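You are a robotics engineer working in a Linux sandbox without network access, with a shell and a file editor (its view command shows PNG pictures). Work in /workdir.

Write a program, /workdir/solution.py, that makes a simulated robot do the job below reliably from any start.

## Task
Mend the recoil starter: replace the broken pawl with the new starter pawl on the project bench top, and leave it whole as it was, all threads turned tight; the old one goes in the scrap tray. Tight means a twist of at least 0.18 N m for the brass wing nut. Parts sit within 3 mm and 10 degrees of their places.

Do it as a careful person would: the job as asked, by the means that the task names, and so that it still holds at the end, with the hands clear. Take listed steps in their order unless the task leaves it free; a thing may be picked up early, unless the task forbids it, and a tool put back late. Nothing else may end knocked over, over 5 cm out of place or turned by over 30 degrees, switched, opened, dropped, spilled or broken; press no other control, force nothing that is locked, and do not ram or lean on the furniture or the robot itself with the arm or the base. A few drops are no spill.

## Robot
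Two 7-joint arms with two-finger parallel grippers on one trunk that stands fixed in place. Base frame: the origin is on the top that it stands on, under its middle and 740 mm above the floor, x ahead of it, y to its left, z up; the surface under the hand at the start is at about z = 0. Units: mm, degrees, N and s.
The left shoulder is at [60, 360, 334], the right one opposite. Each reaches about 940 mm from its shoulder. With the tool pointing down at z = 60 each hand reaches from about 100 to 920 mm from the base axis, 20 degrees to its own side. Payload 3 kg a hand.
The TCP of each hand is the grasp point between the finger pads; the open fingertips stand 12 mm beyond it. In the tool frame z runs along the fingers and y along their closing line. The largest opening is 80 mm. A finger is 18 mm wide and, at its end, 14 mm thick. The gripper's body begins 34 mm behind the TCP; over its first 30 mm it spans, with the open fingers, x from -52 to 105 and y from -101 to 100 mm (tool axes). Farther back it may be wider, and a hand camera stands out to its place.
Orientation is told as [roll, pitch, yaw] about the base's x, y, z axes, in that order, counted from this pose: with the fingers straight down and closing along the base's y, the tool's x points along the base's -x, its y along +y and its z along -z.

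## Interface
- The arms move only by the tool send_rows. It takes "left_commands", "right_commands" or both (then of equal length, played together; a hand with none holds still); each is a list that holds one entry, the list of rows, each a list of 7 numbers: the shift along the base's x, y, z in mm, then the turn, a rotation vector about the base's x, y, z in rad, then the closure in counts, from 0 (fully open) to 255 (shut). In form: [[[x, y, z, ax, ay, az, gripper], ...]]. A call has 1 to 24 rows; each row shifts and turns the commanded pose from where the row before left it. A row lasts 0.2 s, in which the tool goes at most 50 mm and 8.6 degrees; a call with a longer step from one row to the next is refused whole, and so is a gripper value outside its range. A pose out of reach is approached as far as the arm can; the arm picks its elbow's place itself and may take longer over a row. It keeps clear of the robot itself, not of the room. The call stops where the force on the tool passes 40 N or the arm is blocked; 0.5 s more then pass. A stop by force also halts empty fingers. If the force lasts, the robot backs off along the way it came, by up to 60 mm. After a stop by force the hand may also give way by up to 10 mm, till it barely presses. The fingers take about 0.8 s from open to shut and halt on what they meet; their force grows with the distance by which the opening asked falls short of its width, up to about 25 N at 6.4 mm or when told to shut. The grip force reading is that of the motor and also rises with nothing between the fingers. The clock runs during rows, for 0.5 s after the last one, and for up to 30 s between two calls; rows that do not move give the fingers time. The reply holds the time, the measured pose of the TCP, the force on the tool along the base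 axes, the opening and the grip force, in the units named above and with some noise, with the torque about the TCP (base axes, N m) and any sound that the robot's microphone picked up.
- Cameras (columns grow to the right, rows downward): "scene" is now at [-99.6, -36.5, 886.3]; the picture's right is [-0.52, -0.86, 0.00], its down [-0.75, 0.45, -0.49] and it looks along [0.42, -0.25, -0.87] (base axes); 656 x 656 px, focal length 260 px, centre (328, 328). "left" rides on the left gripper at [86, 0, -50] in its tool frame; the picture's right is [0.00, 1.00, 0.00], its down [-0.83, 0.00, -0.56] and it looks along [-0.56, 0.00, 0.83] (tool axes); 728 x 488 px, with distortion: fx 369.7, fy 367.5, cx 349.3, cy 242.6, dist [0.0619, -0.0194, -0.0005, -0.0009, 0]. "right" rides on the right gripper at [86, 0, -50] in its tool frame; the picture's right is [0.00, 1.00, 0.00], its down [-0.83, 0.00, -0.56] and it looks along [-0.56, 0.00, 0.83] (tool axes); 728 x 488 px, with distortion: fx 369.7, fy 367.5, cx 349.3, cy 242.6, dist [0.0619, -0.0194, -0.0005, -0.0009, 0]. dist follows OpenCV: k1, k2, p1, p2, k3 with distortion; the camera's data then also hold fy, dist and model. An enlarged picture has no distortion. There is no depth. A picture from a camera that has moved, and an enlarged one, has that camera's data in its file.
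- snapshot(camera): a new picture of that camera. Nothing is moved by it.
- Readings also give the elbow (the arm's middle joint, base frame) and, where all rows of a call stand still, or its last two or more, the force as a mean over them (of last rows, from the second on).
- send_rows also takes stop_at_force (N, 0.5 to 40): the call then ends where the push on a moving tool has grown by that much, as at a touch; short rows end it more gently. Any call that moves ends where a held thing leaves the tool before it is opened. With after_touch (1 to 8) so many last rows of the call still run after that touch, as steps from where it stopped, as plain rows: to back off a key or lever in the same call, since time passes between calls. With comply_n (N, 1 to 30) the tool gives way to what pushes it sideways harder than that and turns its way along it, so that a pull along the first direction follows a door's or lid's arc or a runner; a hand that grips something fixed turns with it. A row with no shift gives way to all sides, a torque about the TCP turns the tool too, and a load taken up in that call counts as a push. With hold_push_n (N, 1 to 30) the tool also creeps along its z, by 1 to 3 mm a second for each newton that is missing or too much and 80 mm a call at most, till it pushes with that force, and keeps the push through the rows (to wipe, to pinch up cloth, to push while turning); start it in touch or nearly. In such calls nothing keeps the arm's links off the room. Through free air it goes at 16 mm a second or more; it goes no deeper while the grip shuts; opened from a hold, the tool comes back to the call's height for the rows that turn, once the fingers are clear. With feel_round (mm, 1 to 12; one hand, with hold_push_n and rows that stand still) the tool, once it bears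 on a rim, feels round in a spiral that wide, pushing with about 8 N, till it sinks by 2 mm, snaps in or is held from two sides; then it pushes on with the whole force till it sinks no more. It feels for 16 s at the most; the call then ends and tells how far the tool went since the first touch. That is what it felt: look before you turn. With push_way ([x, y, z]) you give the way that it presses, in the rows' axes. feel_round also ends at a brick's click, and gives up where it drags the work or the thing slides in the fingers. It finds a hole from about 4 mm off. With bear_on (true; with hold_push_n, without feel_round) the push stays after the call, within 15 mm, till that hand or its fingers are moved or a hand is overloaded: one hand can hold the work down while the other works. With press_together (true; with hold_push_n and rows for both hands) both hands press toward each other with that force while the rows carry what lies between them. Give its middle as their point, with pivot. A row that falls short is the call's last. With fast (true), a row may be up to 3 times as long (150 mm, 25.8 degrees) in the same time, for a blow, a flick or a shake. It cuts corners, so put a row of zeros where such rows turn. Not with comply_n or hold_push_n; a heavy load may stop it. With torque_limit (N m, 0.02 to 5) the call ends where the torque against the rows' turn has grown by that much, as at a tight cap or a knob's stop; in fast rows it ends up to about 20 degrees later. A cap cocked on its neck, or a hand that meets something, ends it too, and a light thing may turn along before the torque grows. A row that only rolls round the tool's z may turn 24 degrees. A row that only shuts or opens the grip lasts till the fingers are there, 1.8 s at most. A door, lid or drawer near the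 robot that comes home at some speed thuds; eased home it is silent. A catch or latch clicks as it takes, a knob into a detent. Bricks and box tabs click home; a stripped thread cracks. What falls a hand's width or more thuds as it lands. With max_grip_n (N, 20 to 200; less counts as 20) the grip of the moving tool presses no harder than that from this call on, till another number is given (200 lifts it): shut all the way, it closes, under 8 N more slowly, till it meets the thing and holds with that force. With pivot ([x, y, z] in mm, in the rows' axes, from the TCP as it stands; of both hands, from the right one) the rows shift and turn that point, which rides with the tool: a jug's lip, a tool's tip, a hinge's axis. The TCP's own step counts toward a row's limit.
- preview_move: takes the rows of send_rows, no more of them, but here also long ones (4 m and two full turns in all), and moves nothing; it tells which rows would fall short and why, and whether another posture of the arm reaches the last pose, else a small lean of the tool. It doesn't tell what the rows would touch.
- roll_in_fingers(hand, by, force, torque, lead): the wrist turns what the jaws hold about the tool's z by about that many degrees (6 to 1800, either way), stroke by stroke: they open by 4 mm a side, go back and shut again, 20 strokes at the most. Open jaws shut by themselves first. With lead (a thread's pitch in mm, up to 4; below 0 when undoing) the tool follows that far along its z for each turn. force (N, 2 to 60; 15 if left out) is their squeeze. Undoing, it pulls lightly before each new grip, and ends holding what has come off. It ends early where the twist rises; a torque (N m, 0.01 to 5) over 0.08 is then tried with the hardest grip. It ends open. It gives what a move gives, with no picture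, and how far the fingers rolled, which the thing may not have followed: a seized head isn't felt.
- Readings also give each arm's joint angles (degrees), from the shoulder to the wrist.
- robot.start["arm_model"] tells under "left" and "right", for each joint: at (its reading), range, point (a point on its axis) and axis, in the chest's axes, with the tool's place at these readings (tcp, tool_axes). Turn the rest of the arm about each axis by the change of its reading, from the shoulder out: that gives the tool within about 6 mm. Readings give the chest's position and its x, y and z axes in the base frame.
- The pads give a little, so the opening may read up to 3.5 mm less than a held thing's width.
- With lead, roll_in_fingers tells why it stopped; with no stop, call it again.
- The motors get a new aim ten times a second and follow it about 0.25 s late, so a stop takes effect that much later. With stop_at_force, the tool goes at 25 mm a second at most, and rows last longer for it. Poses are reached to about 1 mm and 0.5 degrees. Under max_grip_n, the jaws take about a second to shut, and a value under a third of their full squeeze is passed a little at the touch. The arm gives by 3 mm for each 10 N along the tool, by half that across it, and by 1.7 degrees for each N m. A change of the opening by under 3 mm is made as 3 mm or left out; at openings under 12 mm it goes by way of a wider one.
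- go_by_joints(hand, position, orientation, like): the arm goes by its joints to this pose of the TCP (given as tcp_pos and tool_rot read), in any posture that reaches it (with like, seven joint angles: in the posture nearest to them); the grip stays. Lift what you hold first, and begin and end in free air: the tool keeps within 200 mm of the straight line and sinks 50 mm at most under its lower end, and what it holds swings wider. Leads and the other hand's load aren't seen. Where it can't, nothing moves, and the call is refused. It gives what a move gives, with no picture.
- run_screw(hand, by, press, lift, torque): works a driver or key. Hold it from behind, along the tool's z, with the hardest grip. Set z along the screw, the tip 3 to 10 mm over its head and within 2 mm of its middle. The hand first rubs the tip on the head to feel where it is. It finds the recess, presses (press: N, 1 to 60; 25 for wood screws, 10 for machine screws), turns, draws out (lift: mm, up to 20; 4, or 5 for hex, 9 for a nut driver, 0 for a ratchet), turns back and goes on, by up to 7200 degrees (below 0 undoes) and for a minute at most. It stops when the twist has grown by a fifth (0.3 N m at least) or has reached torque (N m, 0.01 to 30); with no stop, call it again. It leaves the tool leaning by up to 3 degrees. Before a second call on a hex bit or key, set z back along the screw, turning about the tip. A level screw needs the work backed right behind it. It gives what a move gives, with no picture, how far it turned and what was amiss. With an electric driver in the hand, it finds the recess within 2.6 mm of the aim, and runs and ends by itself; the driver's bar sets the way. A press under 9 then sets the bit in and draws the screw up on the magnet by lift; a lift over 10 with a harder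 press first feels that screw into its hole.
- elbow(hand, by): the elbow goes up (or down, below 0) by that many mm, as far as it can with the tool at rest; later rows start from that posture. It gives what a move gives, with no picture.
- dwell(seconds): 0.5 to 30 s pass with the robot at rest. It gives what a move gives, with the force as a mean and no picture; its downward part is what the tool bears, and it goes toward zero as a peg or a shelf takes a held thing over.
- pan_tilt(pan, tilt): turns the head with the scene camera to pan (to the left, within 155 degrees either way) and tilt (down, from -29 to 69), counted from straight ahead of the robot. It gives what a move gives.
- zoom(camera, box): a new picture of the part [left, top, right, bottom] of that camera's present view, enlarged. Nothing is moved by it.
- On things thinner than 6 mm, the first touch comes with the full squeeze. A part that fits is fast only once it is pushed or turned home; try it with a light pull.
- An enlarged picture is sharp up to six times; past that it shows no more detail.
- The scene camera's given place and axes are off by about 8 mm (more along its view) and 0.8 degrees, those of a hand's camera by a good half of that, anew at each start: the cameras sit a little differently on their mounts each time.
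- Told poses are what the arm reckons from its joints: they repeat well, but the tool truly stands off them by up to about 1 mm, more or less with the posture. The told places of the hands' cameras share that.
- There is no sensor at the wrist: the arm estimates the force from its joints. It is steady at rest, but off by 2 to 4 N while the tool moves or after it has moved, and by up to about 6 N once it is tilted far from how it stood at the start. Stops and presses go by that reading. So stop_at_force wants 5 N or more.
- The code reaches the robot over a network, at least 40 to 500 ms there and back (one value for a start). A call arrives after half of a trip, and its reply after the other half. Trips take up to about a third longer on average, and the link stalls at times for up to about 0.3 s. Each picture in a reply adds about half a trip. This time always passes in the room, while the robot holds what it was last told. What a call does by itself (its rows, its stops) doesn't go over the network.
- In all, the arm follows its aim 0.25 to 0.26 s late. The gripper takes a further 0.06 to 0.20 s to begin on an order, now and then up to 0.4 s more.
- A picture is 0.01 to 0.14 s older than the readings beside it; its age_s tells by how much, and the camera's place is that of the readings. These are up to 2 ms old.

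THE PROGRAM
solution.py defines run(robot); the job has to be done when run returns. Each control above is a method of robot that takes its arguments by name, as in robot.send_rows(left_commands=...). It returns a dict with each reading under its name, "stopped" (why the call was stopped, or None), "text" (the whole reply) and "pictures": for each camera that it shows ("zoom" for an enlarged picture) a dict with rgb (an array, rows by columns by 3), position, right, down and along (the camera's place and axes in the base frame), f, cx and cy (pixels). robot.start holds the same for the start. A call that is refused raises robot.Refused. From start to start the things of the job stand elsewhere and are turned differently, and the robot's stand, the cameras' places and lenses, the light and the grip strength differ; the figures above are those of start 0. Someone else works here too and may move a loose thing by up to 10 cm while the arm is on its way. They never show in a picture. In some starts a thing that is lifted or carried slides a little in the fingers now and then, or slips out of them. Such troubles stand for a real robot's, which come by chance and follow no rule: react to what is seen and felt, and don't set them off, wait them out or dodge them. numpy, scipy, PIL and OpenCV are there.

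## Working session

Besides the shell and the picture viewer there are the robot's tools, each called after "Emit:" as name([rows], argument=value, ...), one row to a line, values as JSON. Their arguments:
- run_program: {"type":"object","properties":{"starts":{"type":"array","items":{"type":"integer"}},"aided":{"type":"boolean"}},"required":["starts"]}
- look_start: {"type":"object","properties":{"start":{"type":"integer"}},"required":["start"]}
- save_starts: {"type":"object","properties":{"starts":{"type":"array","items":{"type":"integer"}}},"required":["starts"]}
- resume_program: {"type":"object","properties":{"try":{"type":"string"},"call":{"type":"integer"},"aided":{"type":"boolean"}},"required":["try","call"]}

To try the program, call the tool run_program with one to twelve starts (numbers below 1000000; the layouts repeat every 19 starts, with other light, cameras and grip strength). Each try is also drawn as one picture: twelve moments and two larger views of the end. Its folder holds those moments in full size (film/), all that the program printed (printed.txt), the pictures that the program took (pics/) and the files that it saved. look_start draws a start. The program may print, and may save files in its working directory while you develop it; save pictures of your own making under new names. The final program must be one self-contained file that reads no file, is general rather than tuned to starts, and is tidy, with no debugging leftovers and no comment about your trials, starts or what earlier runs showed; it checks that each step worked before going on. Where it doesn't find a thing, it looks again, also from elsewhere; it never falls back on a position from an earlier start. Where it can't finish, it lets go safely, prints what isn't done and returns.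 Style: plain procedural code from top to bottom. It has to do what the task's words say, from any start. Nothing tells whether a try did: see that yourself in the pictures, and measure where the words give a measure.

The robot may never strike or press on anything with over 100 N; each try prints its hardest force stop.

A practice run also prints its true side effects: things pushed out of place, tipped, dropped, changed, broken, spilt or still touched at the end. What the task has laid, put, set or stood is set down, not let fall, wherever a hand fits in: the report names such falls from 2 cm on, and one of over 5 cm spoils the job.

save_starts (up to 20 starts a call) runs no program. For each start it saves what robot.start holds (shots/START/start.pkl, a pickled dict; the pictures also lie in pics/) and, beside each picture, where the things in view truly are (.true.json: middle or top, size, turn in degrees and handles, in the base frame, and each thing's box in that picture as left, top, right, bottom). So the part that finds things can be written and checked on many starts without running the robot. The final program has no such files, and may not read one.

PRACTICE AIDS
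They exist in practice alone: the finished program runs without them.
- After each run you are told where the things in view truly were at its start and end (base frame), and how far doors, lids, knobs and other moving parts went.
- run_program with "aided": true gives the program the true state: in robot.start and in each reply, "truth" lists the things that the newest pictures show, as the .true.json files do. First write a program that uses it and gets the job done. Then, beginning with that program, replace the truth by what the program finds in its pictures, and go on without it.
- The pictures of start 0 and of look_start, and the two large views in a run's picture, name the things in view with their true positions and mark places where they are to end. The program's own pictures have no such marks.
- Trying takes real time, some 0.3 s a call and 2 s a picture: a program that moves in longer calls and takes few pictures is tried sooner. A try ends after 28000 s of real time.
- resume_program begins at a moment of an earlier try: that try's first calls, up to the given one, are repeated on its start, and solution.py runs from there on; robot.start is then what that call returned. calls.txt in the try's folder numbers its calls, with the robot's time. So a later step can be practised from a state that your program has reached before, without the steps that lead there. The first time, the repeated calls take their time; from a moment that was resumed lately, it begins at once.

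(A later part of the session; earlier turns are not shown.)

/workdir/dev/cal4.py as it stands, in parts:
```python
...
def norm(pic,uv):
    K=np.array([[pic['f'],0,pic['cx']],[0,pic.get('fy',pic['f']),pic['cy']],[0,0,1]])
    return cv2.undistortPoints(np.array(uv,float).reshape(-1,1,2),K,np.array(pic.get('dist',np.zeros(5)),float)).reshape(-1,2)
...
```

View /workdir/pics/a.png

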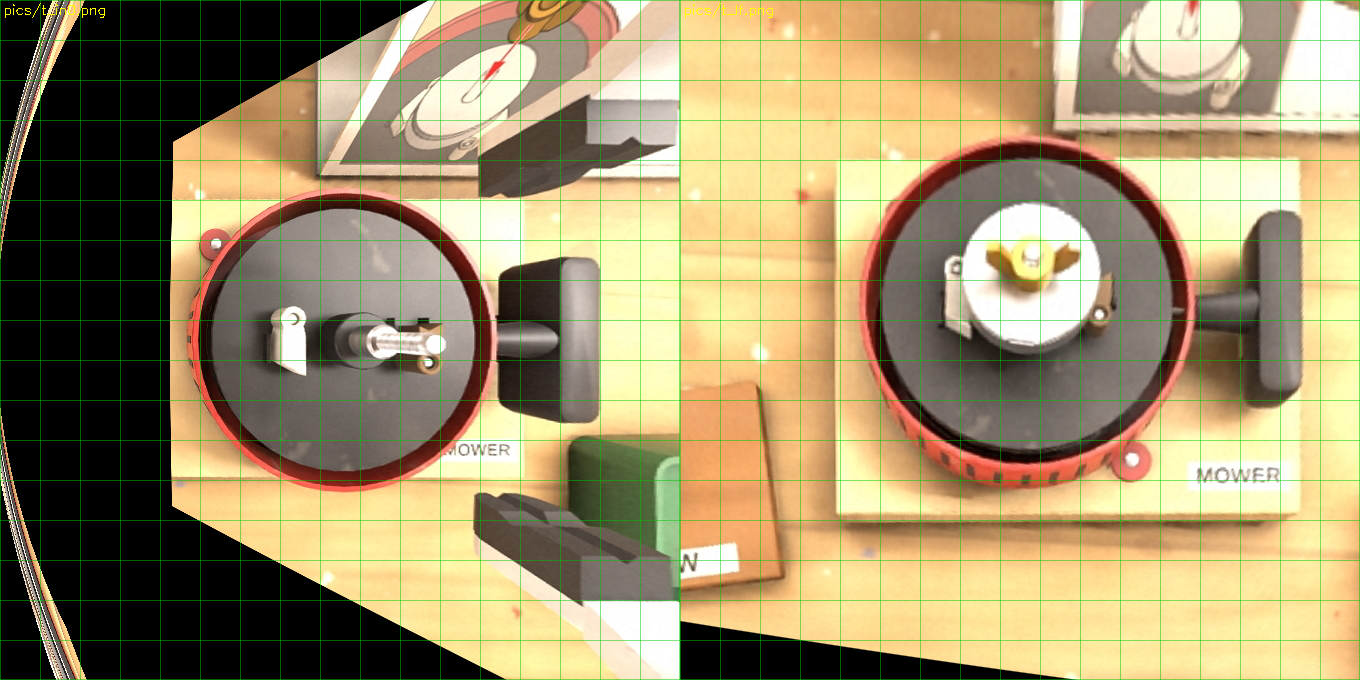

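View /workdir/pics/b.png

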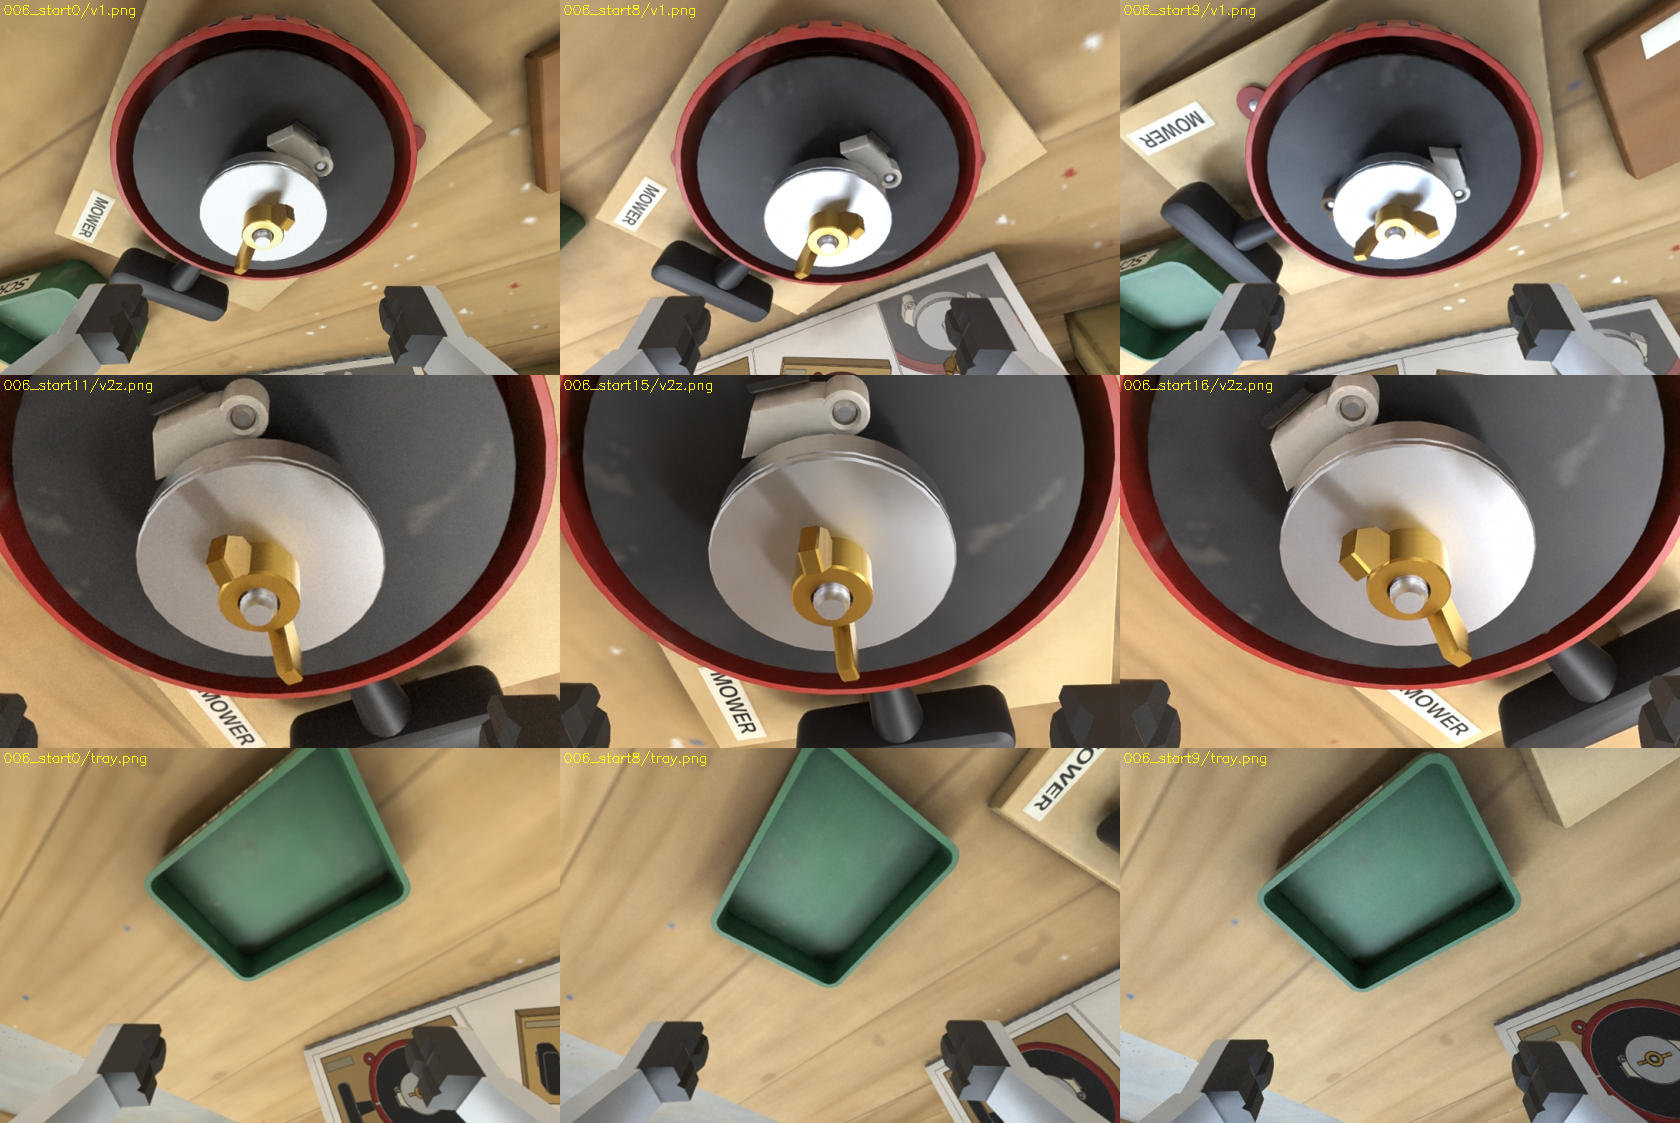

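```bash
cd /workdir; mkdir -p src; cat > src/10_geom.py <<'EOF'
# ---------------------------------------------------------------- poses

def pose_at(x, y, z, yaw=0.0, tilt=(0.0, 0.0, 0.0)):
    """4x4 pose: turned by yaw about z, after the rotation vector tilt (degrees)."""
    a = np.radians(yaw)
    pose = np.eye(4)
    pose[:2, :2] = [[np.cos(a), -np.sin(a)], [np.sin(a), np.cos(a)]]
    if any(tilt):
        pose[:3, :3] = pose[:3, :3] @ Rotation.from_rotvec(tilt, degrees=True).as_matrix()
    pose[:3, 3] = x, y, z
    return pose


def carry_points(pose, points):
    return np.asarray(points, float) @ pose[:3, :3].T + pose[:3, 3]


def yaw_of(pose):
    return np.degrees(np.arctan2(pose[1, 0], pose[0, 0]))


def nearest_angle(angle, near, period=360.0):
    return (angle - near + period / 2) % period - period / 2 + near


# ---------------------------------------------------------------- shapes
# A shape is a list of pieces. A piece has points along its edges with their
# directions, and, if it is a convex solid, the planes that bound it.

def line(corners, spacing=0.8, closed=False):
    corners = np.asarray(corners, float)
    ends = np.roll(corners, -1, 0) if closed else corners[1:]
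    points, ways = [], []
    for a, b in zip(corners, ends):
        length = np.linalg.norm(b - a)
        count = max(1, round(length / spacing))
        points.append(a + np.outer((np.arange(count) + 0.5) / count, b - a))
        ways.append(np.tile((b - a) / length, (count, 1)))
    return {"points": np.vstack(points), "ways": np.vstack(ways)}


def ring(radius, z, spacing=0.8):
    a = np.linspace(0, 2 * np.pi, max(12, round(2 * np.pi * radius / spacing)), endpoint=False)
    return {"points": np.c_[radius * np.cos(a), radius * np.sin(a), z + 0 * a],
            "ways": np.c_[-np.sin(a), np.cos(a), 0 * a]}


def joined(pieces):
    return {key: np.vstack([piece[key] for piece in pieces]) for key in ("points", "ways")}


def walls(outline, low, high):
    """Bounding planes of a prism on a convex, anticlockwise outline."""
    outline = np.asarray(outline, float)
    side = np.roll(outline, -1, 0) - outline
    normal = np.c_[side[:, 1], -side[:, 0]] / np.linalg.norm(side, axis=1)[:, None]
    planes = np.c_[normal, np.zeros(len(normal)), -(normal * outline).sum(1)]
    return np.vstack([planes, [0, 0, 1, -high], [0, 0, -1, low]])


def prism(outline, low, high, spacing=0.8, uprights=None):
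    edges = [line([(x, y, z) for x, y in outline], spacing, True) for z in (low, high)]
    edges += [line([(x, y, low), (x, y, high)], spacing) for x, y in uprights or outline]
    return dict(joined(edges), planes=walls(outline, low, high))


def box(x0, x1, y0, y1, low, high, spacing=0.8):
    return prism([(x0, y0), (x1, y0), (x1, y1), (x0, y1)], low, high, spacing)


def cylinder(radius, low, high, spacing=0.8):
    a = np.linspace(0, 2 * np.pi, 32, endpoint=False)
    return dict(joined([ring(radius, low, spacing), ring(radius, high, spacing)]),
                planes=walls(radius * np.c_[np.cos(a), np.sin(a)], low, high),
                barrel=(radius, low, high, spacing), frame=np.eye(4))


def placed(shape, pose):
    out = []
    for piece in shape:
        piece = dict(piece, points=carry_points(pose, piece["points"]), ways=piece["ways"] @ pose[:3, :3].T)
        if "planes" in piece:
            piece["planes"] = piece["planes"] @ np.linalg.inv(pose)
        if "frame" in piece:
            piece["frame"] = pose @ piece["frame"]
        out.append(piece)
    return out


def edges_seen(shape, eye, screens=()):
    """Edge points of a shape, with their directions, that neither it nor the screens hide from the eye."""
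    edges = []
    for piece in shape:
        own = [piece]
        if "barrel" in piece:
            radius, low, high, spacing = piece["barrel"]
            x, y, _ = carry_points(np.linalg.inv(piece["frame"]), eye)
            spread = np.arccos(min(1.0, radius / max(np.hypot(x, y), 1e-6)))
            for a in np.arctan2(y, x) + np.array([spread, -spread]):
                ends = [(radius * np.cos(a), radius * np.sin(a), z) for z in (low, high)]
                own.append(line(carry_points(piece["frame"], ends), spacing))
        own = joined(own)
        free = np.ones(len(own["points"]), bool)
        for other in shape:
            if "planes" in piece and "planes" in other and other is not piece:
                free &= (own["points"] @ other["planes"][:, :3].T + other["planes"][:, 3]).max(1) > 0.05
        edges.append({key: own[key][free] for key in own})
    edges = joined(edges)
    points, ways = edges["points"], edges["ways"]
    for piece in [*shape, *screens]:
        if "planes" in piece and len(points):
            normals = piece["planes"][:, :3].T
            start = points @ normals + piece["planes"][:, 3] + 0.12
            slope = (eye - points) @ normals
            crossing = -start / np.where(abs(slope) < 1e-9, 1e-9, slope)
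            enter = np.where(slope < 0, crossing, 0).max(1)
            leave = np.where(slope >= 0, crossing, 1).min(1)
            points, ways = points[enter >= leave], ways[enter >= leave]
    return points, ways
EOF
cat > src/30_vision.py <<'EOF'
# ---------------------------------------------------------------- pictures

def make_view(picture, frame, screens=()):
    """A picture with its camera's pose in the base frame, and the solids that stand before the lens."""
    tone = np.log(picture["rgb"].astype(np.float32) + 30)
    view = {"rgb": picture["rgb"], "frame": frame, "screens": list(screens),
            "lens": (picture["f"], picture.get("fy", picture["f"]), picture["cx"], picture["cy"]),
            "dist": picture.get("dist", np.zeros(5)), "tone": cv2.GaussianBlur(tone, (0, 0), 0.8)}
    view["field"], view["floor"] = edge_field(cv2.GaussianBlur(tone, (0, 0), 1.2))
    return view


def edge_field(tone, valid=None):
    """Edge direction per pixel as a doubled angle, of length near 1 on an edge and near 0 elsewhere."""
    gx = cv2.Sobel(tone, cv2.CV_32F, 1, 0, scale=0.125)
    gy = cv2.Sobel(tone, cv2.CV_32F, 0, 1, scale=0.125)
    xx, yy, xy = (gx * gx).sum(2), (gy * gy).sum(2), (gx * gy).sum(2)
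    valid = np.ones(xx.shape, bool) if valid is None else valid
    floor = np.clip(3 * np.sqrt(np.median((xx + yy)[valid])), 0.015, 0.06)
    return np.dstack([xx - yy, 2 * xy]) * (valid / (xx + yy + floor ** 2)).astype(np.float32)[..., None], floor


def to_pixels(view, points):
    """Pixels of points that are given in the camera's frame; far outside for what the lens can't see."""
    x, y = (points[:, :2] / np.maximum(points[:, 2:], 1e-3)).T
    k1, k2, p1, p2, k3 = view["dist"]
    r2 = np.minimum(x * x + y * y, 2.5)
    gain = 1 + r2 * (k1 + r2 * (k2 + r2 * k3))
    x, y = np.clip(x, -3, 3), np.clip(y, -3, 3)
    fx, fy, cx, cy = view["lens"]
    return np.c_[cx + fx * (x * gain + 2 * p1 * x * y + p2 * (r2 + 2 * x * x)),
                 cy + fy * (y * gain + 2 * p2 * x * y + p1 * (r2 + 2 * y * y))]


def sample(image, pixels):
    pixels = pixels.astype(np.float32)
    return cv2.remap(image, pixels[..., 0], pixels[..., 1], cv2.INTER_LINEAR, borderMode=cv2.BORDER_REPLICATE)


def in_picture(view, pixels, margin=3):
    height, width = view["rgb"].shape[:2]
    return ((pixels >= margin) & (pixels < [width - margin, height - margin])).all(-1)


def outline_in(view, shape, pose):
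    """Visible edge points of a shape at a pose in the camera's frame, their pixels and normals,
    and the share of the shape's outline that the picture holds."""
    back = np.linalg.inv(pose)
    whole = len(edges_seen(shape, back[:3, 3])[0]) if view["screens"] else 0
    points, ways = edges_seen(shape, back[:3, 3], placed(view["screens"], back))
    pixels = to_pixels(view, carry_points(pose, points))
    along = to_pixels(view, carry_points(pose, points + 0.1 * ways)) - pixels
    normals = np.c_[-along[:, 1], along[:, 0]] / (np.linalg.norm(along, axis=1)[:, None] + 1e-9)
    inside = in_picture(view, pixels)
    return points[inside], pixels[inside], normals[inside], inside.sum() / max(whole, len(points), 1)


def agreement(view, shape, pose):
    """How well the picture's edges bear out a shape at a pose in the base frame: 0 not at all, 1 wholly."""
    _, pixels, normals, share = outline_in(view, shape, np.linalg.inv(view["frame"]) @ pose)
    if len(pixels) < 10:
        return 0.0
    doubled = np.c_[normals[:, 0] ** 2 - normals[:, 1] ** 2, 2 * normals[:, 0] * normals[:, 1]]
    slack = 0.15 * view["lens"][0] / np.linalg.norm(view["frame"][:3, 3] - pose[:3, 3])
    across = pixels[:, None] + normals[:, None] * np.array([-slack, 0, slack])[:, None]
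    return float((sample(view["field"], across) * doubled[:, None]).sum(2).max(1).mean() * min(1, share / 0.6))


def nearest_edges(view, pixels, normals, reach):
    """For each pixel, the distance along its normal to the likeliest edge within reach, and a weight."""
    steps = np.arange(-reach - 1, reach + 1.01, 0.5)
    across = pixels[:, None] + normals[:, None] * steps[:, None]
    beside = 1.2 * np.c_[normals[:, 1], -normals[:, 0]][:, None]
    profile = sum(sample(view["tone"], across + k * beside) for k in (-1, 0, 1)) / 3
    slope = np.linalg.norm(profile[:, 2:] - profile[:, :-2], axis=2)
    before, middle, after, steps = slope[:, :-2], slope[:, 1:-1], slope[:, 2:], steps[2:-2]
    strength = middle / (middle + 2 * view["floor"]) * ((middle >= before) & (middle > after))
    best = (strength * np.exp(-(steps / reach) ** 2)).argmax(1)
    before, middle, after, strength = (a[np.arange(len(best)), best] for a in (before, middle, after, strength))
    fine = np.clip(0.25 * (before - after) / np.minimum(before - 2 * middle + after, -1e-9), -0.25, 0.25)
    return steps[best] + fine, np.where(middle > 0.7 * view["floor"], strength, 0)


def fit_edges(terms, guess, spread, reaches=(2.5, 1.5, 1.0, 0.6, 0.6)):
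    """Fit numbers so that shapes lie on the edges in pictures.

    terms(numbers) lists (view, shape, pose in that camera's frame); spread is how far
    each number may plausibly lie from its guess; reaches are the search widths in mm."""
    guess, spread = np.array(guess, float), np.array(spread, float)
    numbers = guess.copy()
    for reach in reaches:
        marks = []
        for view, shape, pose in terms(numbers):
            points, pixels, normals, _ = outline_in(view, shape, pose)
            if len(points) < 5:
                marks.append(None)
                continue
            per_mm = view["lens"][0] / np.median(carry_points(pose, points)[:, 2])
            width = max(2.0, np.round(reach * per_mm))
            offset, weight = nearest_edges(view, pixels, normals, width)
            marks.append((points, pixels + offset[:, None] * normals, normals, weight, width, per_mm))
        if not any(marks):
            break

        def misses(values):
            return np.concatenate([((to_pixels(view, carry_points(pose, mark[0])) - mark[1]) * mark[2]).sum(1)
                                   for (view, _, pose), mark in zip(terms(values), marks) if mark])

        weight, width, per_mm = (np.concatenate([np.broadcast_to(mark[k], len(mark[0])) for mark in marks if mark])
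                                 for k in (3, 4, 5))
        miss = misses(numbers)
        slopes = np.stack([misses(numbers + step) - miss for step in np.eye(len(guess)) * 1e-3], 1) * 1e3
        change = np.zeros(len(guess))
        for _ in range(6):
            trust = weight / (1 + ((miss + slopes @ change) / (0.35 * width)) ** 2) ** 2
            trust /= (0.5 + 0.4 * per_mm) ** 2
            change = np.linalg.solve(slopes.T @ (trust[:, None] * slopes) + np.diag(spread ** -2.0),
                                     -slopes.T @ (trust * miss) - (numbers - guess) / spread ** 2)
        numbers += change
    return numbers
EOF
cat > src/00_head.py <<'EOF'
import cv2
import numpy as np
from scipy.spatial.transform import Rotation


EOF
cat > dev/vlib.py <<'EOF'
import glob, pickle, os
src=''.join(open(f).read()+'\n\n' for f in sorted(glob.glob('/workdir/src/*.py')))
exec(compile(src,'solution','exec'))
np.set_printoptions(precision=2,suppress=True,linewidth=200)
def load(f): return pickle.load(open(f if f.endswith('.pkl') else f+'.pkl','rb'))
def told(pic):
    F=np.eye(4); F[:3,:3]=np.stack([pic['right'],pic['down'],pic['along']],1); F[:3,3]=pic['position']; return F
def draw(view, shape, pose, im=None, col=(0,255,0), k=1):
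    im = view['rgb'].copy() if im is None else im
    _,px,_,_=outline_in(view,shape,np.linalg.inv(view['frame'])@pose)
    for u,v in px: cv2.circle(im,(int(round(u*16)),int(round(v*16))),12,col,-1,cv2.LINE_AA,4)
    return im
def save(name, ims, cols=2, w=None):
    ims=list(ims)
    if w: ims=[cv2.resize(i,(w,int(i.shape[0]*w/i.shape[1])),interpolation=cv2.INTER_AREA) for i in ims]
    H=max(i.shape[0] for i in ims); W=max(i.shape[1] for i in ims)
    ims=[np.pad(i,((0,H-i.shape[0]),(0,W-i.shape[1]),(0,0))) for i in ims]
    while len(ims)%cols: ims.append(ims[0]*0)
    cv2.imwrite(name,np.vstack([np.hstack(ims[i:i+cols]) for i in range(0,len(ims),cols)])[:,:,::-1])
EOF
cat > src/20_parts.py <<'EOF'
# ---------------------------------------------------------------- the things, in mm

REEL_Z, PLATE_Z, NUT_Z, STUD_TOP = 49.0, 62.0, 74.0, 88.0
PAWL_HEIGHT = 11.0
SEATS = [pose_at(31, -10, REEL_Z), pose_at(-31, 10, REEL_Z, 180)]

EYE = [cylinder(5.5, 0, PAWL_HEIGHT), ring(2.75, PAWL_HEIGHT - 0.8)]
PAWL = EYE + [prism([(4.5, 3.2), (5.3, 8), (5.3, 19.5), (-5.3, 25.5), (-5.3, 8), (-4.5, 3.2)], 0, PAWL_HEIGHT,
                    uprights=[(5.3, 19.5), (-5.3, 25.5)])]
STUMP = EYE + [prism([(4.5, 3.2), (5.3, 8), (5.3, 17.5), (-0.8, 14), (-0.8, 3.2)], 0, PAWL_HEIGHT,
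                     uprights=[(5.3, 17.5)]),
               prism([(-0.8, 3.2), (-0.8, 14), (-5.3, 16.5), (-5.3, 8), (-4.5, 3.2)], 0, PAWL_HEIGHT,
                     uprights=[(-5.3, 16.5)])]
PLATE = [cylinder(29, 0, 11.7, 1.5), ring(4.6, 11.8)]
WING = placed([prism([(8, 1), (13, 3), (18.5, 9.5), (18.5, 17.5), (14.5, 18), (8, 9.5)], -1.8, 1.8)],
              pose_at(0, 0, 0, 0, (90, 0, 0)))
NUT = [cylinder(8.75, 0, 10.6), ring(4.3, 10.7)] + WING + placed(WING, pose_at(0, 0, 0, 180))
HOUSING = [ring(65.5, REEL_Z, 3), ring(71, 52, 3), ring(74, 52, 3)]
EOF
cat > dev/c1.py <<'EOF'
import sys; sys.path.insert(0,'dev')
from vlib import *
a=np.arctan2(0.5625,0.8268)
MOUNT=np.eye(4); MOUNT[:3,:3]=np.array([[0,1,0],[-np.cos(a),0,-np.sin(a)],[-np.sin(a),0,np.cos(a)]]).T; MOUNT[:3,3]=86,0,-50
def tool(p):
    T=np.eye(4); T[:3,:3]=Rotation.from_euler('xyz',p['rot'],degrees=True).as_matrix()@np.diag([-1,1,-1]); T[:3,3]=p['tcp']; return T
def off(c): return pose_at(*c[:3],0,tuple(c[3:6]))
CLOSED=HOUSING+placed(PLATE[:1],pose_at(0,0,PLATE_Z))+placed(NUT,pose_at(0,0,NUT_Z))+placed(PAWL,SEATS[1])+placed(STUMP,SEATS[0])
def calib(s, mode, names=['v0','v1','v2','v3','v4','v5'], run='006'):
    pics=[load(f'runs/{run}_start{s}/{n}') for n in names]
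    t=[x for x in pics[0]['truth'] if x['name']=='guide plate'][0]
    fr=[told(p) if mode=='cam' else tool(p)@MOUNT for p in pics]
    V=[make_view(p,f) for p,f in zip(pics,fr)]
    def terms(x,sh=CLOSED): return [(v,sh,np.linalg.inv(f@off(x))@pose_at(x[6],x[7],0,x[8])) for v,f in zip(V,fr)]
    x=[0]*6+[*t['centre'][:2],t['yaw']]
    big=[ring(74,52,3),cylinder(29,62,73.7,1.5)]
    x=fit_edges(lambda x:terms(x,big),x,[5,5,5,.5,.5,.5,1,1,.1],(12,9,6,4,3,2))
    x=fit_edges(terms,x,[5,5,5,.5,.5,.5,5,5,5],(2.5,1.5,1,.6,.6))
    for v,f in zip(V,fr): v['frame']=f@off(x)
    per=[fit_edges(lambda y:[(v,CLOSED,np.linalg.inv(v['frame'])@pose_at(y[0],y[1],y[2],y[3]))],[x[6],x[7],0,x[8]],[3,3,3,3],(1.5,1,.6))-[x[6],x[7],0,x[8]] for v in V]
    return x,V,np.array(per),t
if __name__=='__main__':
  ims=[]
  for s in [0,8,9,11,15,16]:
    for mode in ['cam','tcp']:
        x,V,per,t=calib(s,mode)
        print(s,mode,x,t['centre'],t['yaw'],'rms',np.sqrt((per**2).mean(0)),'agree',np.array([agreement(v,CLOSED,pose_at(x[6],x[7],0,x[8])) for v in V]))
    ims.append(draw(V[5],CLOSED,pose_at(x[6],x[7],0,x[8])))
  save('pics/a.png',ims[:4],2)
EOF
time python3 dev/c1.py
```

```text
0 cam [   2.01   -1.25    2.81   -0.64   -0.16   -0.17  257.19 -301.25  -20.62] [257.0, -300.0, 68.0] -21.0 rms [0.25 0.26 0.61 0.11] agree [0.8  0.74 0.79 0.74 0.76 0.77]
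0 tcp [   1.85   -1.4     2.07   -0.54   -0.13    0.09  256.98 -300.27  -20.94] [257.0, -300.0, 68.0] -21.0 rms [0.48 0.4  0.84 0.08] agree [0.8  0.73 0.79 0.73 0.76 0.76]
8 cam [   0.34   -3.36    3.55    0.12   -0.12   -0.57  364.08 -205.06  -27.34] [363.0, -205.0, 68.0] -28.0 rms [0.32 0.16 0.62 0.22] agree [0.76 0.75 0.77 0.73 0.75 0.75]
8 tcp [   0.34   -3.99    3.38   -0.06   -0.06   -0.37  363.32 -204.71  -27.58] [363.0, -205.0, 68.0] -28.0 rms [0.36 0.18 0.65 0.19] agree [0.77 0.76 0.77 0.73 0.76 0.76]
9 cam [  -2.02   -1.57   -0.69   -0.21   -0.27    0.07  304.63 -297.58  -51.36] [305.0, -297.0, 68.0] -52.0 rms [0.24 0.18 0.65 0.28] agree [0.8  0.74 0.76 0.75 0.77 0.76]
9 tcp [  -2.     -1.64   -1.38   -0.17   -0.2     0.19  304.85 -297.03  -51.52] [305.0, -297.0, 68.0] -52.0 rms [0.58 0.24 0.83 0.29] agree [0.79 0.73 0.74 0.73 0.76 0.75]
11 cam [   4.76   -0.23   -4.25   -0.56    0.01   -0.34  405.46 -178.07  -49.54] [406.0, -179.0, 68.0] -51.0 rms [0.22 0.35 1.51 0.84] agree [0.72 0.58 0.59 0.6  0.62 0.54]
11 tcp [   5.84   -0.64   -4.31   -0.58   -0.35    0.31  405.26 -178.68  -50.37] [406.0, -179.0, 68.0] -51.0 rms [0.19 0.37 1.46 0.82] agree [0.73 0.58 0.59 0.61 0.64 0.55]
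15 cam [   2.43    3.44   -1.14    0.14    0.22    0.16  266.99 -296.87  -62.39] [266.0, -297.0, 68.0] -62.0 rms [0.43 0.25 0.71 0.25] agree [0.8  0.72 0.75 0.76 0.78 0.75]
15 tcp [   2.45    2.69   -0.82   -0.08    0.16    0.01  266.24 -296.98  -62.19] [266.0, -297.0, 68.0] -62.0 rms [0.26 0.16 0.61 0.21] agree [0.81 0.73 0.76 0.78 0.78 0.77]
16 cam [  -2.27    4.47    2.23   -0.04    0.42    0.03  423.81 -243.45  -35.29] [424.0, -244.0, 68.0] -36.0 rms [0.68 0.34 1.2  0.34] agree [0.76 0.74 0.74 0.72 0.77 0.72]
16 tcp [  -1.52    4.15    2.38   -0.07    0.18    0.33  424.55 -243.82  -35.66] [424.0, -244.0, 68.0] -36.0 rms [0.57 0.26 1.   0.28] agree [0.76 0.75 0.73 0.73 0.76 0.72]
real	0m8.922s
user	0m8.890s
sys	0m0.140s
```

View /workdir/pics/a.png

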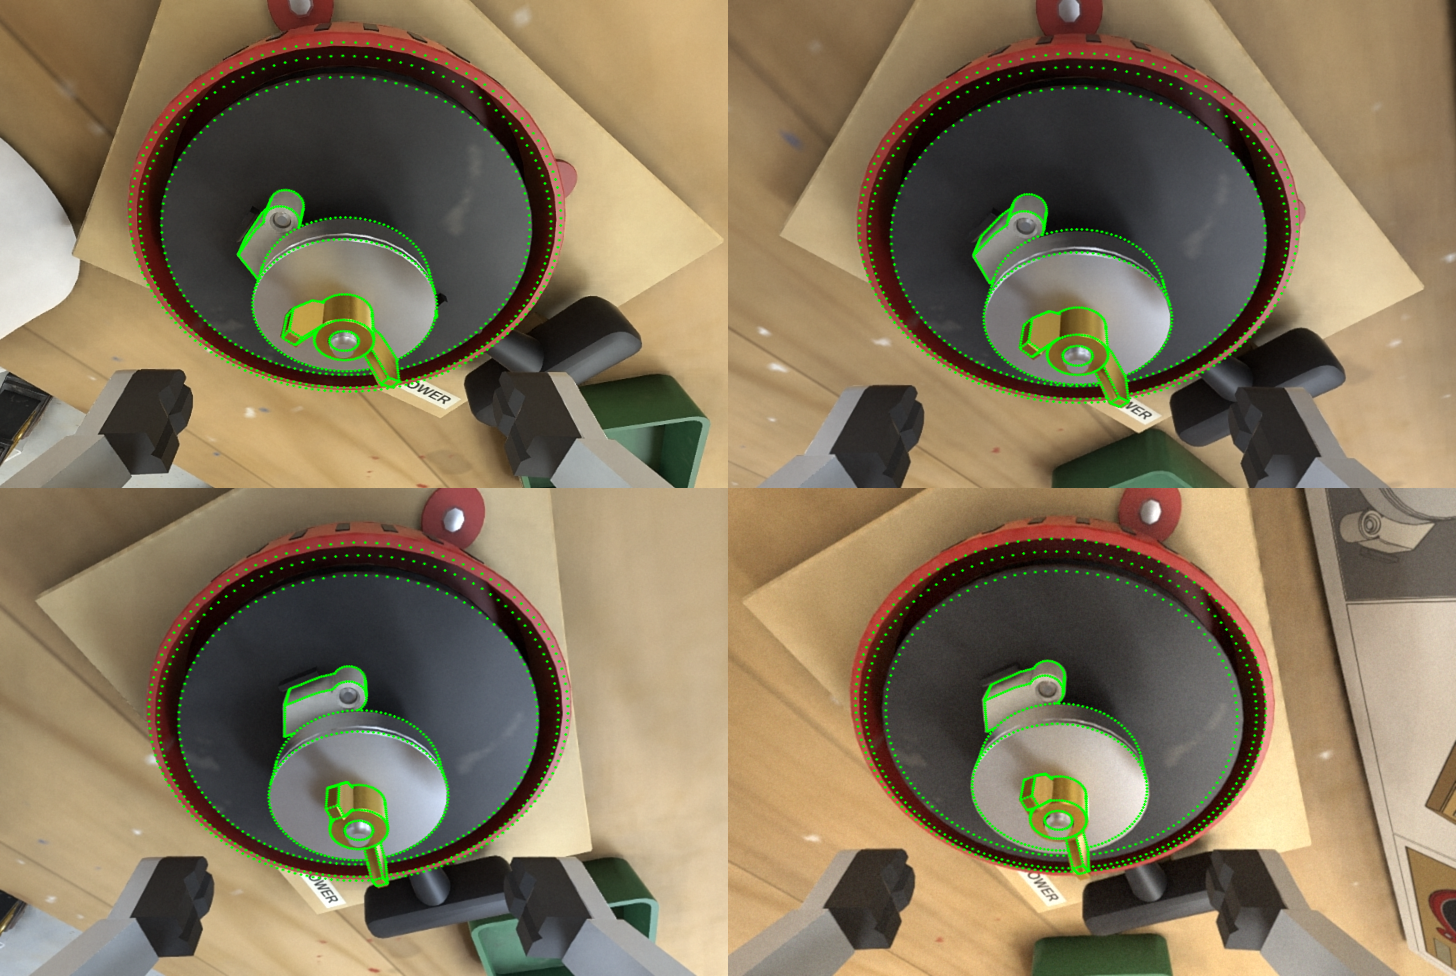

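```bash
cd /workdir; cat > dev/c2.py <<'EOF'
import sys; sys.path.insert(0,'dev')
from c1 import *
SS=[0,8,9,11,15,16]
data={}
for s in SS:
    names=['v0','v1','v2','v3','v4','v5','v1z','v2z','v3z','v5z']
    pics=[load(f'runs/006_start{s}/{n}') for n in names]
    t=[x for x in pics[0]['truth'] if x['name']=='guide plate'][0]
    fr=[tool(p)@MOUNT for p in pics]
    data[s]=dict(V=[make_view(p,f) for p,f in zip(pics,fr)],fr=fr,x=np.array([0]*6+[*t['centre'][:2],t['yaw']],float),t=t)
CORE=placed(PLATE[:1],pose_at(0,0,PLATE_Z))+placed(NUT,pose_at(0,0,NUT_Z))+placed(PAWL,SEATS[1])+placed(STUMP,SEATS[0])
rings=dict(reel=[65.5,49],inner=[71,52],outer=[74,52],ptop=[28.8,73.7],pbot=[29,62],ntop=[8.5,84.6],nbore=[4.3,84.7],stud=[2.5,88])
def cal(d,sh,reach):
    d['x']=fit_edges(lambda x:[(v,sh,np.linalg.inv(f@off(x))@pose_at(x[6],x[7],0,x[8])) for v,f in zip(d['V'],d['fr'])],d['x'],[5,5,5,.5,.5,.5,5,5,5],reach)
for d in data.values():
    cal(d,[cylinder(29,62,73.7,1.5),ring(65.5,49,3)],(10,8,6,4,3)); cal(d,CORE+[ring(65.5,49,3)],(3,2,1.5,1,.6))
for it in range(3):
    for k,(R,z) in rings.items():
        sh=[ring(R,0,max(.8,R/25))]
        out=[]
        for d in data.values():
            x=d['x']
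            scr=[cylinder(29,62,73.7)] if k in('reel','inner','outer','pbot') else []
            def terms(y):
                o=[]
                for v,f in zip(d['V'],d['fr']):
                    P=np.linalg.inv(f@off(x))@pose_at(x[6],x[7],0,x[8])
                    o.append((dict(v,screens=placed(scr,P)),sh,P@pose_at(0,0,y[1])@np.diag([y[0]/R,y[0]/R,1,1])))
                return o
            out.append(fit_edges(terms,[R,z],[2,2],(1.2,.8,.5,.5)))
        rings[k]=np.median(out,0)
        if it==2: print(k,rings[k],np.array(out).T.round(2).tolist())
    for s,d in data.items():
        cal(d,CORE+[ring(*rings[k],3) for k in('reel','inner','outer')],(1.5,1,.6))
        if it==2:
            x=d['x']; sh=CORE+[ring(*rings[k],3) for k in('reel','inner','outer')]
            per=np.array([fit_edges(lambda y:[(v,sh,np.linalg.inv(f@off(x))@pose_at(y[0],y[1],y[2],y[3]))],[x[6],x[7],0,x[8]],[3,3,3,3],(1.5,1,.6))-[x[6],x[7],0,x[8]] for v,f in zip(d['V'],d['fr'])])
            print(s,x,d['t']['centre'],d['t']['yaw'],np.sqrt((per**2).mean(0)), per[:,2])
pickle.dump({s:d['x'] for s,d in data.items()},open('dev/cal6.pkl','wb'))
EOF
time python3 dev/c2.py
```

```text
reel [65.68 48.96] [[65.62, 65.63, 65.75, 65.68, 65.67, 65.69], [48.93, 48.99, 48.88, 49.01, 48.98, 48.91]]
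inner [72.45 50.  ] [[72.49, 72.46, 72.44, 72.42, 72.43, 72.49], [50.02, 50.01, 50.0, 49.96, 50.0, 49.96]]
outer [75.56 49.62] [[75.62, 75.51, 75.55, 75.58, 75.55, 75.56], [49.57, 49.69, 49.62, 49.59, 49.62, 49.61]]
ptop [28.78 73.23] [[28.75, 28.75, 28.8, 28.78, 28.78, 28.8], [73.2, 73.24, 73.24, 73.24, 73.23, 73.21]]
pbot [28.71 62.57] [[28.71, 28.71, 28.71, 28.71, 28.71, 28.71], [62.57, 62.57, 62.57, 62.57, 62.57, 62.57]]
ntop [ 8.44 84.61] [[8.43, 8.43, 8.44, 8.61, 8.42, 8.53], [84.61, 84.61, 84.63, 84.38, 84.61, 84.66]]
nbore [ 4.65 84.67] [[4.65, 4.63, 4.6, 4.65, 4.67, 4.65], [84.72, 84.6, 84.67, 84.63, 84.69, 84.66]]
stud [ 3.   88.16] [[2.98, 2.98, 3.02, 3.0, 3.01, 3.01], [88.17, 88.15, 88.18, 88.1, 88.16, 88.16]]
0 [   4.43   -1.18    3.26   -0.47   -1.17    1.15  257.05 -300.3   -22.25] [257.0, -300.0, 68.0] -21.0 [0.14 0.09 0.14 0.15] [ 0.39 -0.01 -0.04  0.03  0.12 -0.1  -0.08  0.05 -0.06 -0.07]
8 [  -1.21   -3.68    4.03    0.12    0.46   -1.16  363.23 -204.72  -26.57] [363.0, -205.0, 68.0] -28.0 [0.19 0.09 0.11 0.2 ] [ 0.17 -0.04  0.12 -0.11  0.13 -0.05 -0.09  0.15 -0.07 -0.03]
9 [  -1.58   -1.28   -0.48   -0.02   -0.41    0.33  304.94 -297.13  -51.58] [305.0, -297.0, 68.0] -52.0 [0.12 0.09 0.09 0.14] [ 0.01 -0.04  0.01  0.07  0.18 -0.11 -0.02 -0.06  0.09 -0.12]
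11 [   5.72    1.39   -0.53    0.36   -0.56    0.31  405.26 -178.89  -51.06] [406.0, -179.0, 68.0] -51.0 [0.1  0.11 0.12 0.16] [-0.12 -0.02  0.03  0.15 -0.18 -0.12  0.01  0.07  0.23 -0.09]
15 [   2.27    2.96   -0.36    0.08    0.2    -0.15  266.26 -297.02  -61.94] [266.0, -297.0, 68.0] -62.0 [0.13 0.1  0.13 0.2 ] [ 0.02  0.16 -0.2  -0.15 -0.03  0.01  0.24 -0.14 -0.11 -0.02]
16 [  -0.43    4.25    3.38   -0.04   -0.29    1.18  424.6  -243.9   -36.53] [424.0, -244.0, 68.0] -36.0 [0.1  0.13 0.16 0.1 ] [ 0.34  0.02  0.14 -0.13  0.24 -0.04 -0.08  0.08 -0.15 -0.11]
real	0m15.870s
user	0m15.710s
sys	0m0.356s
```

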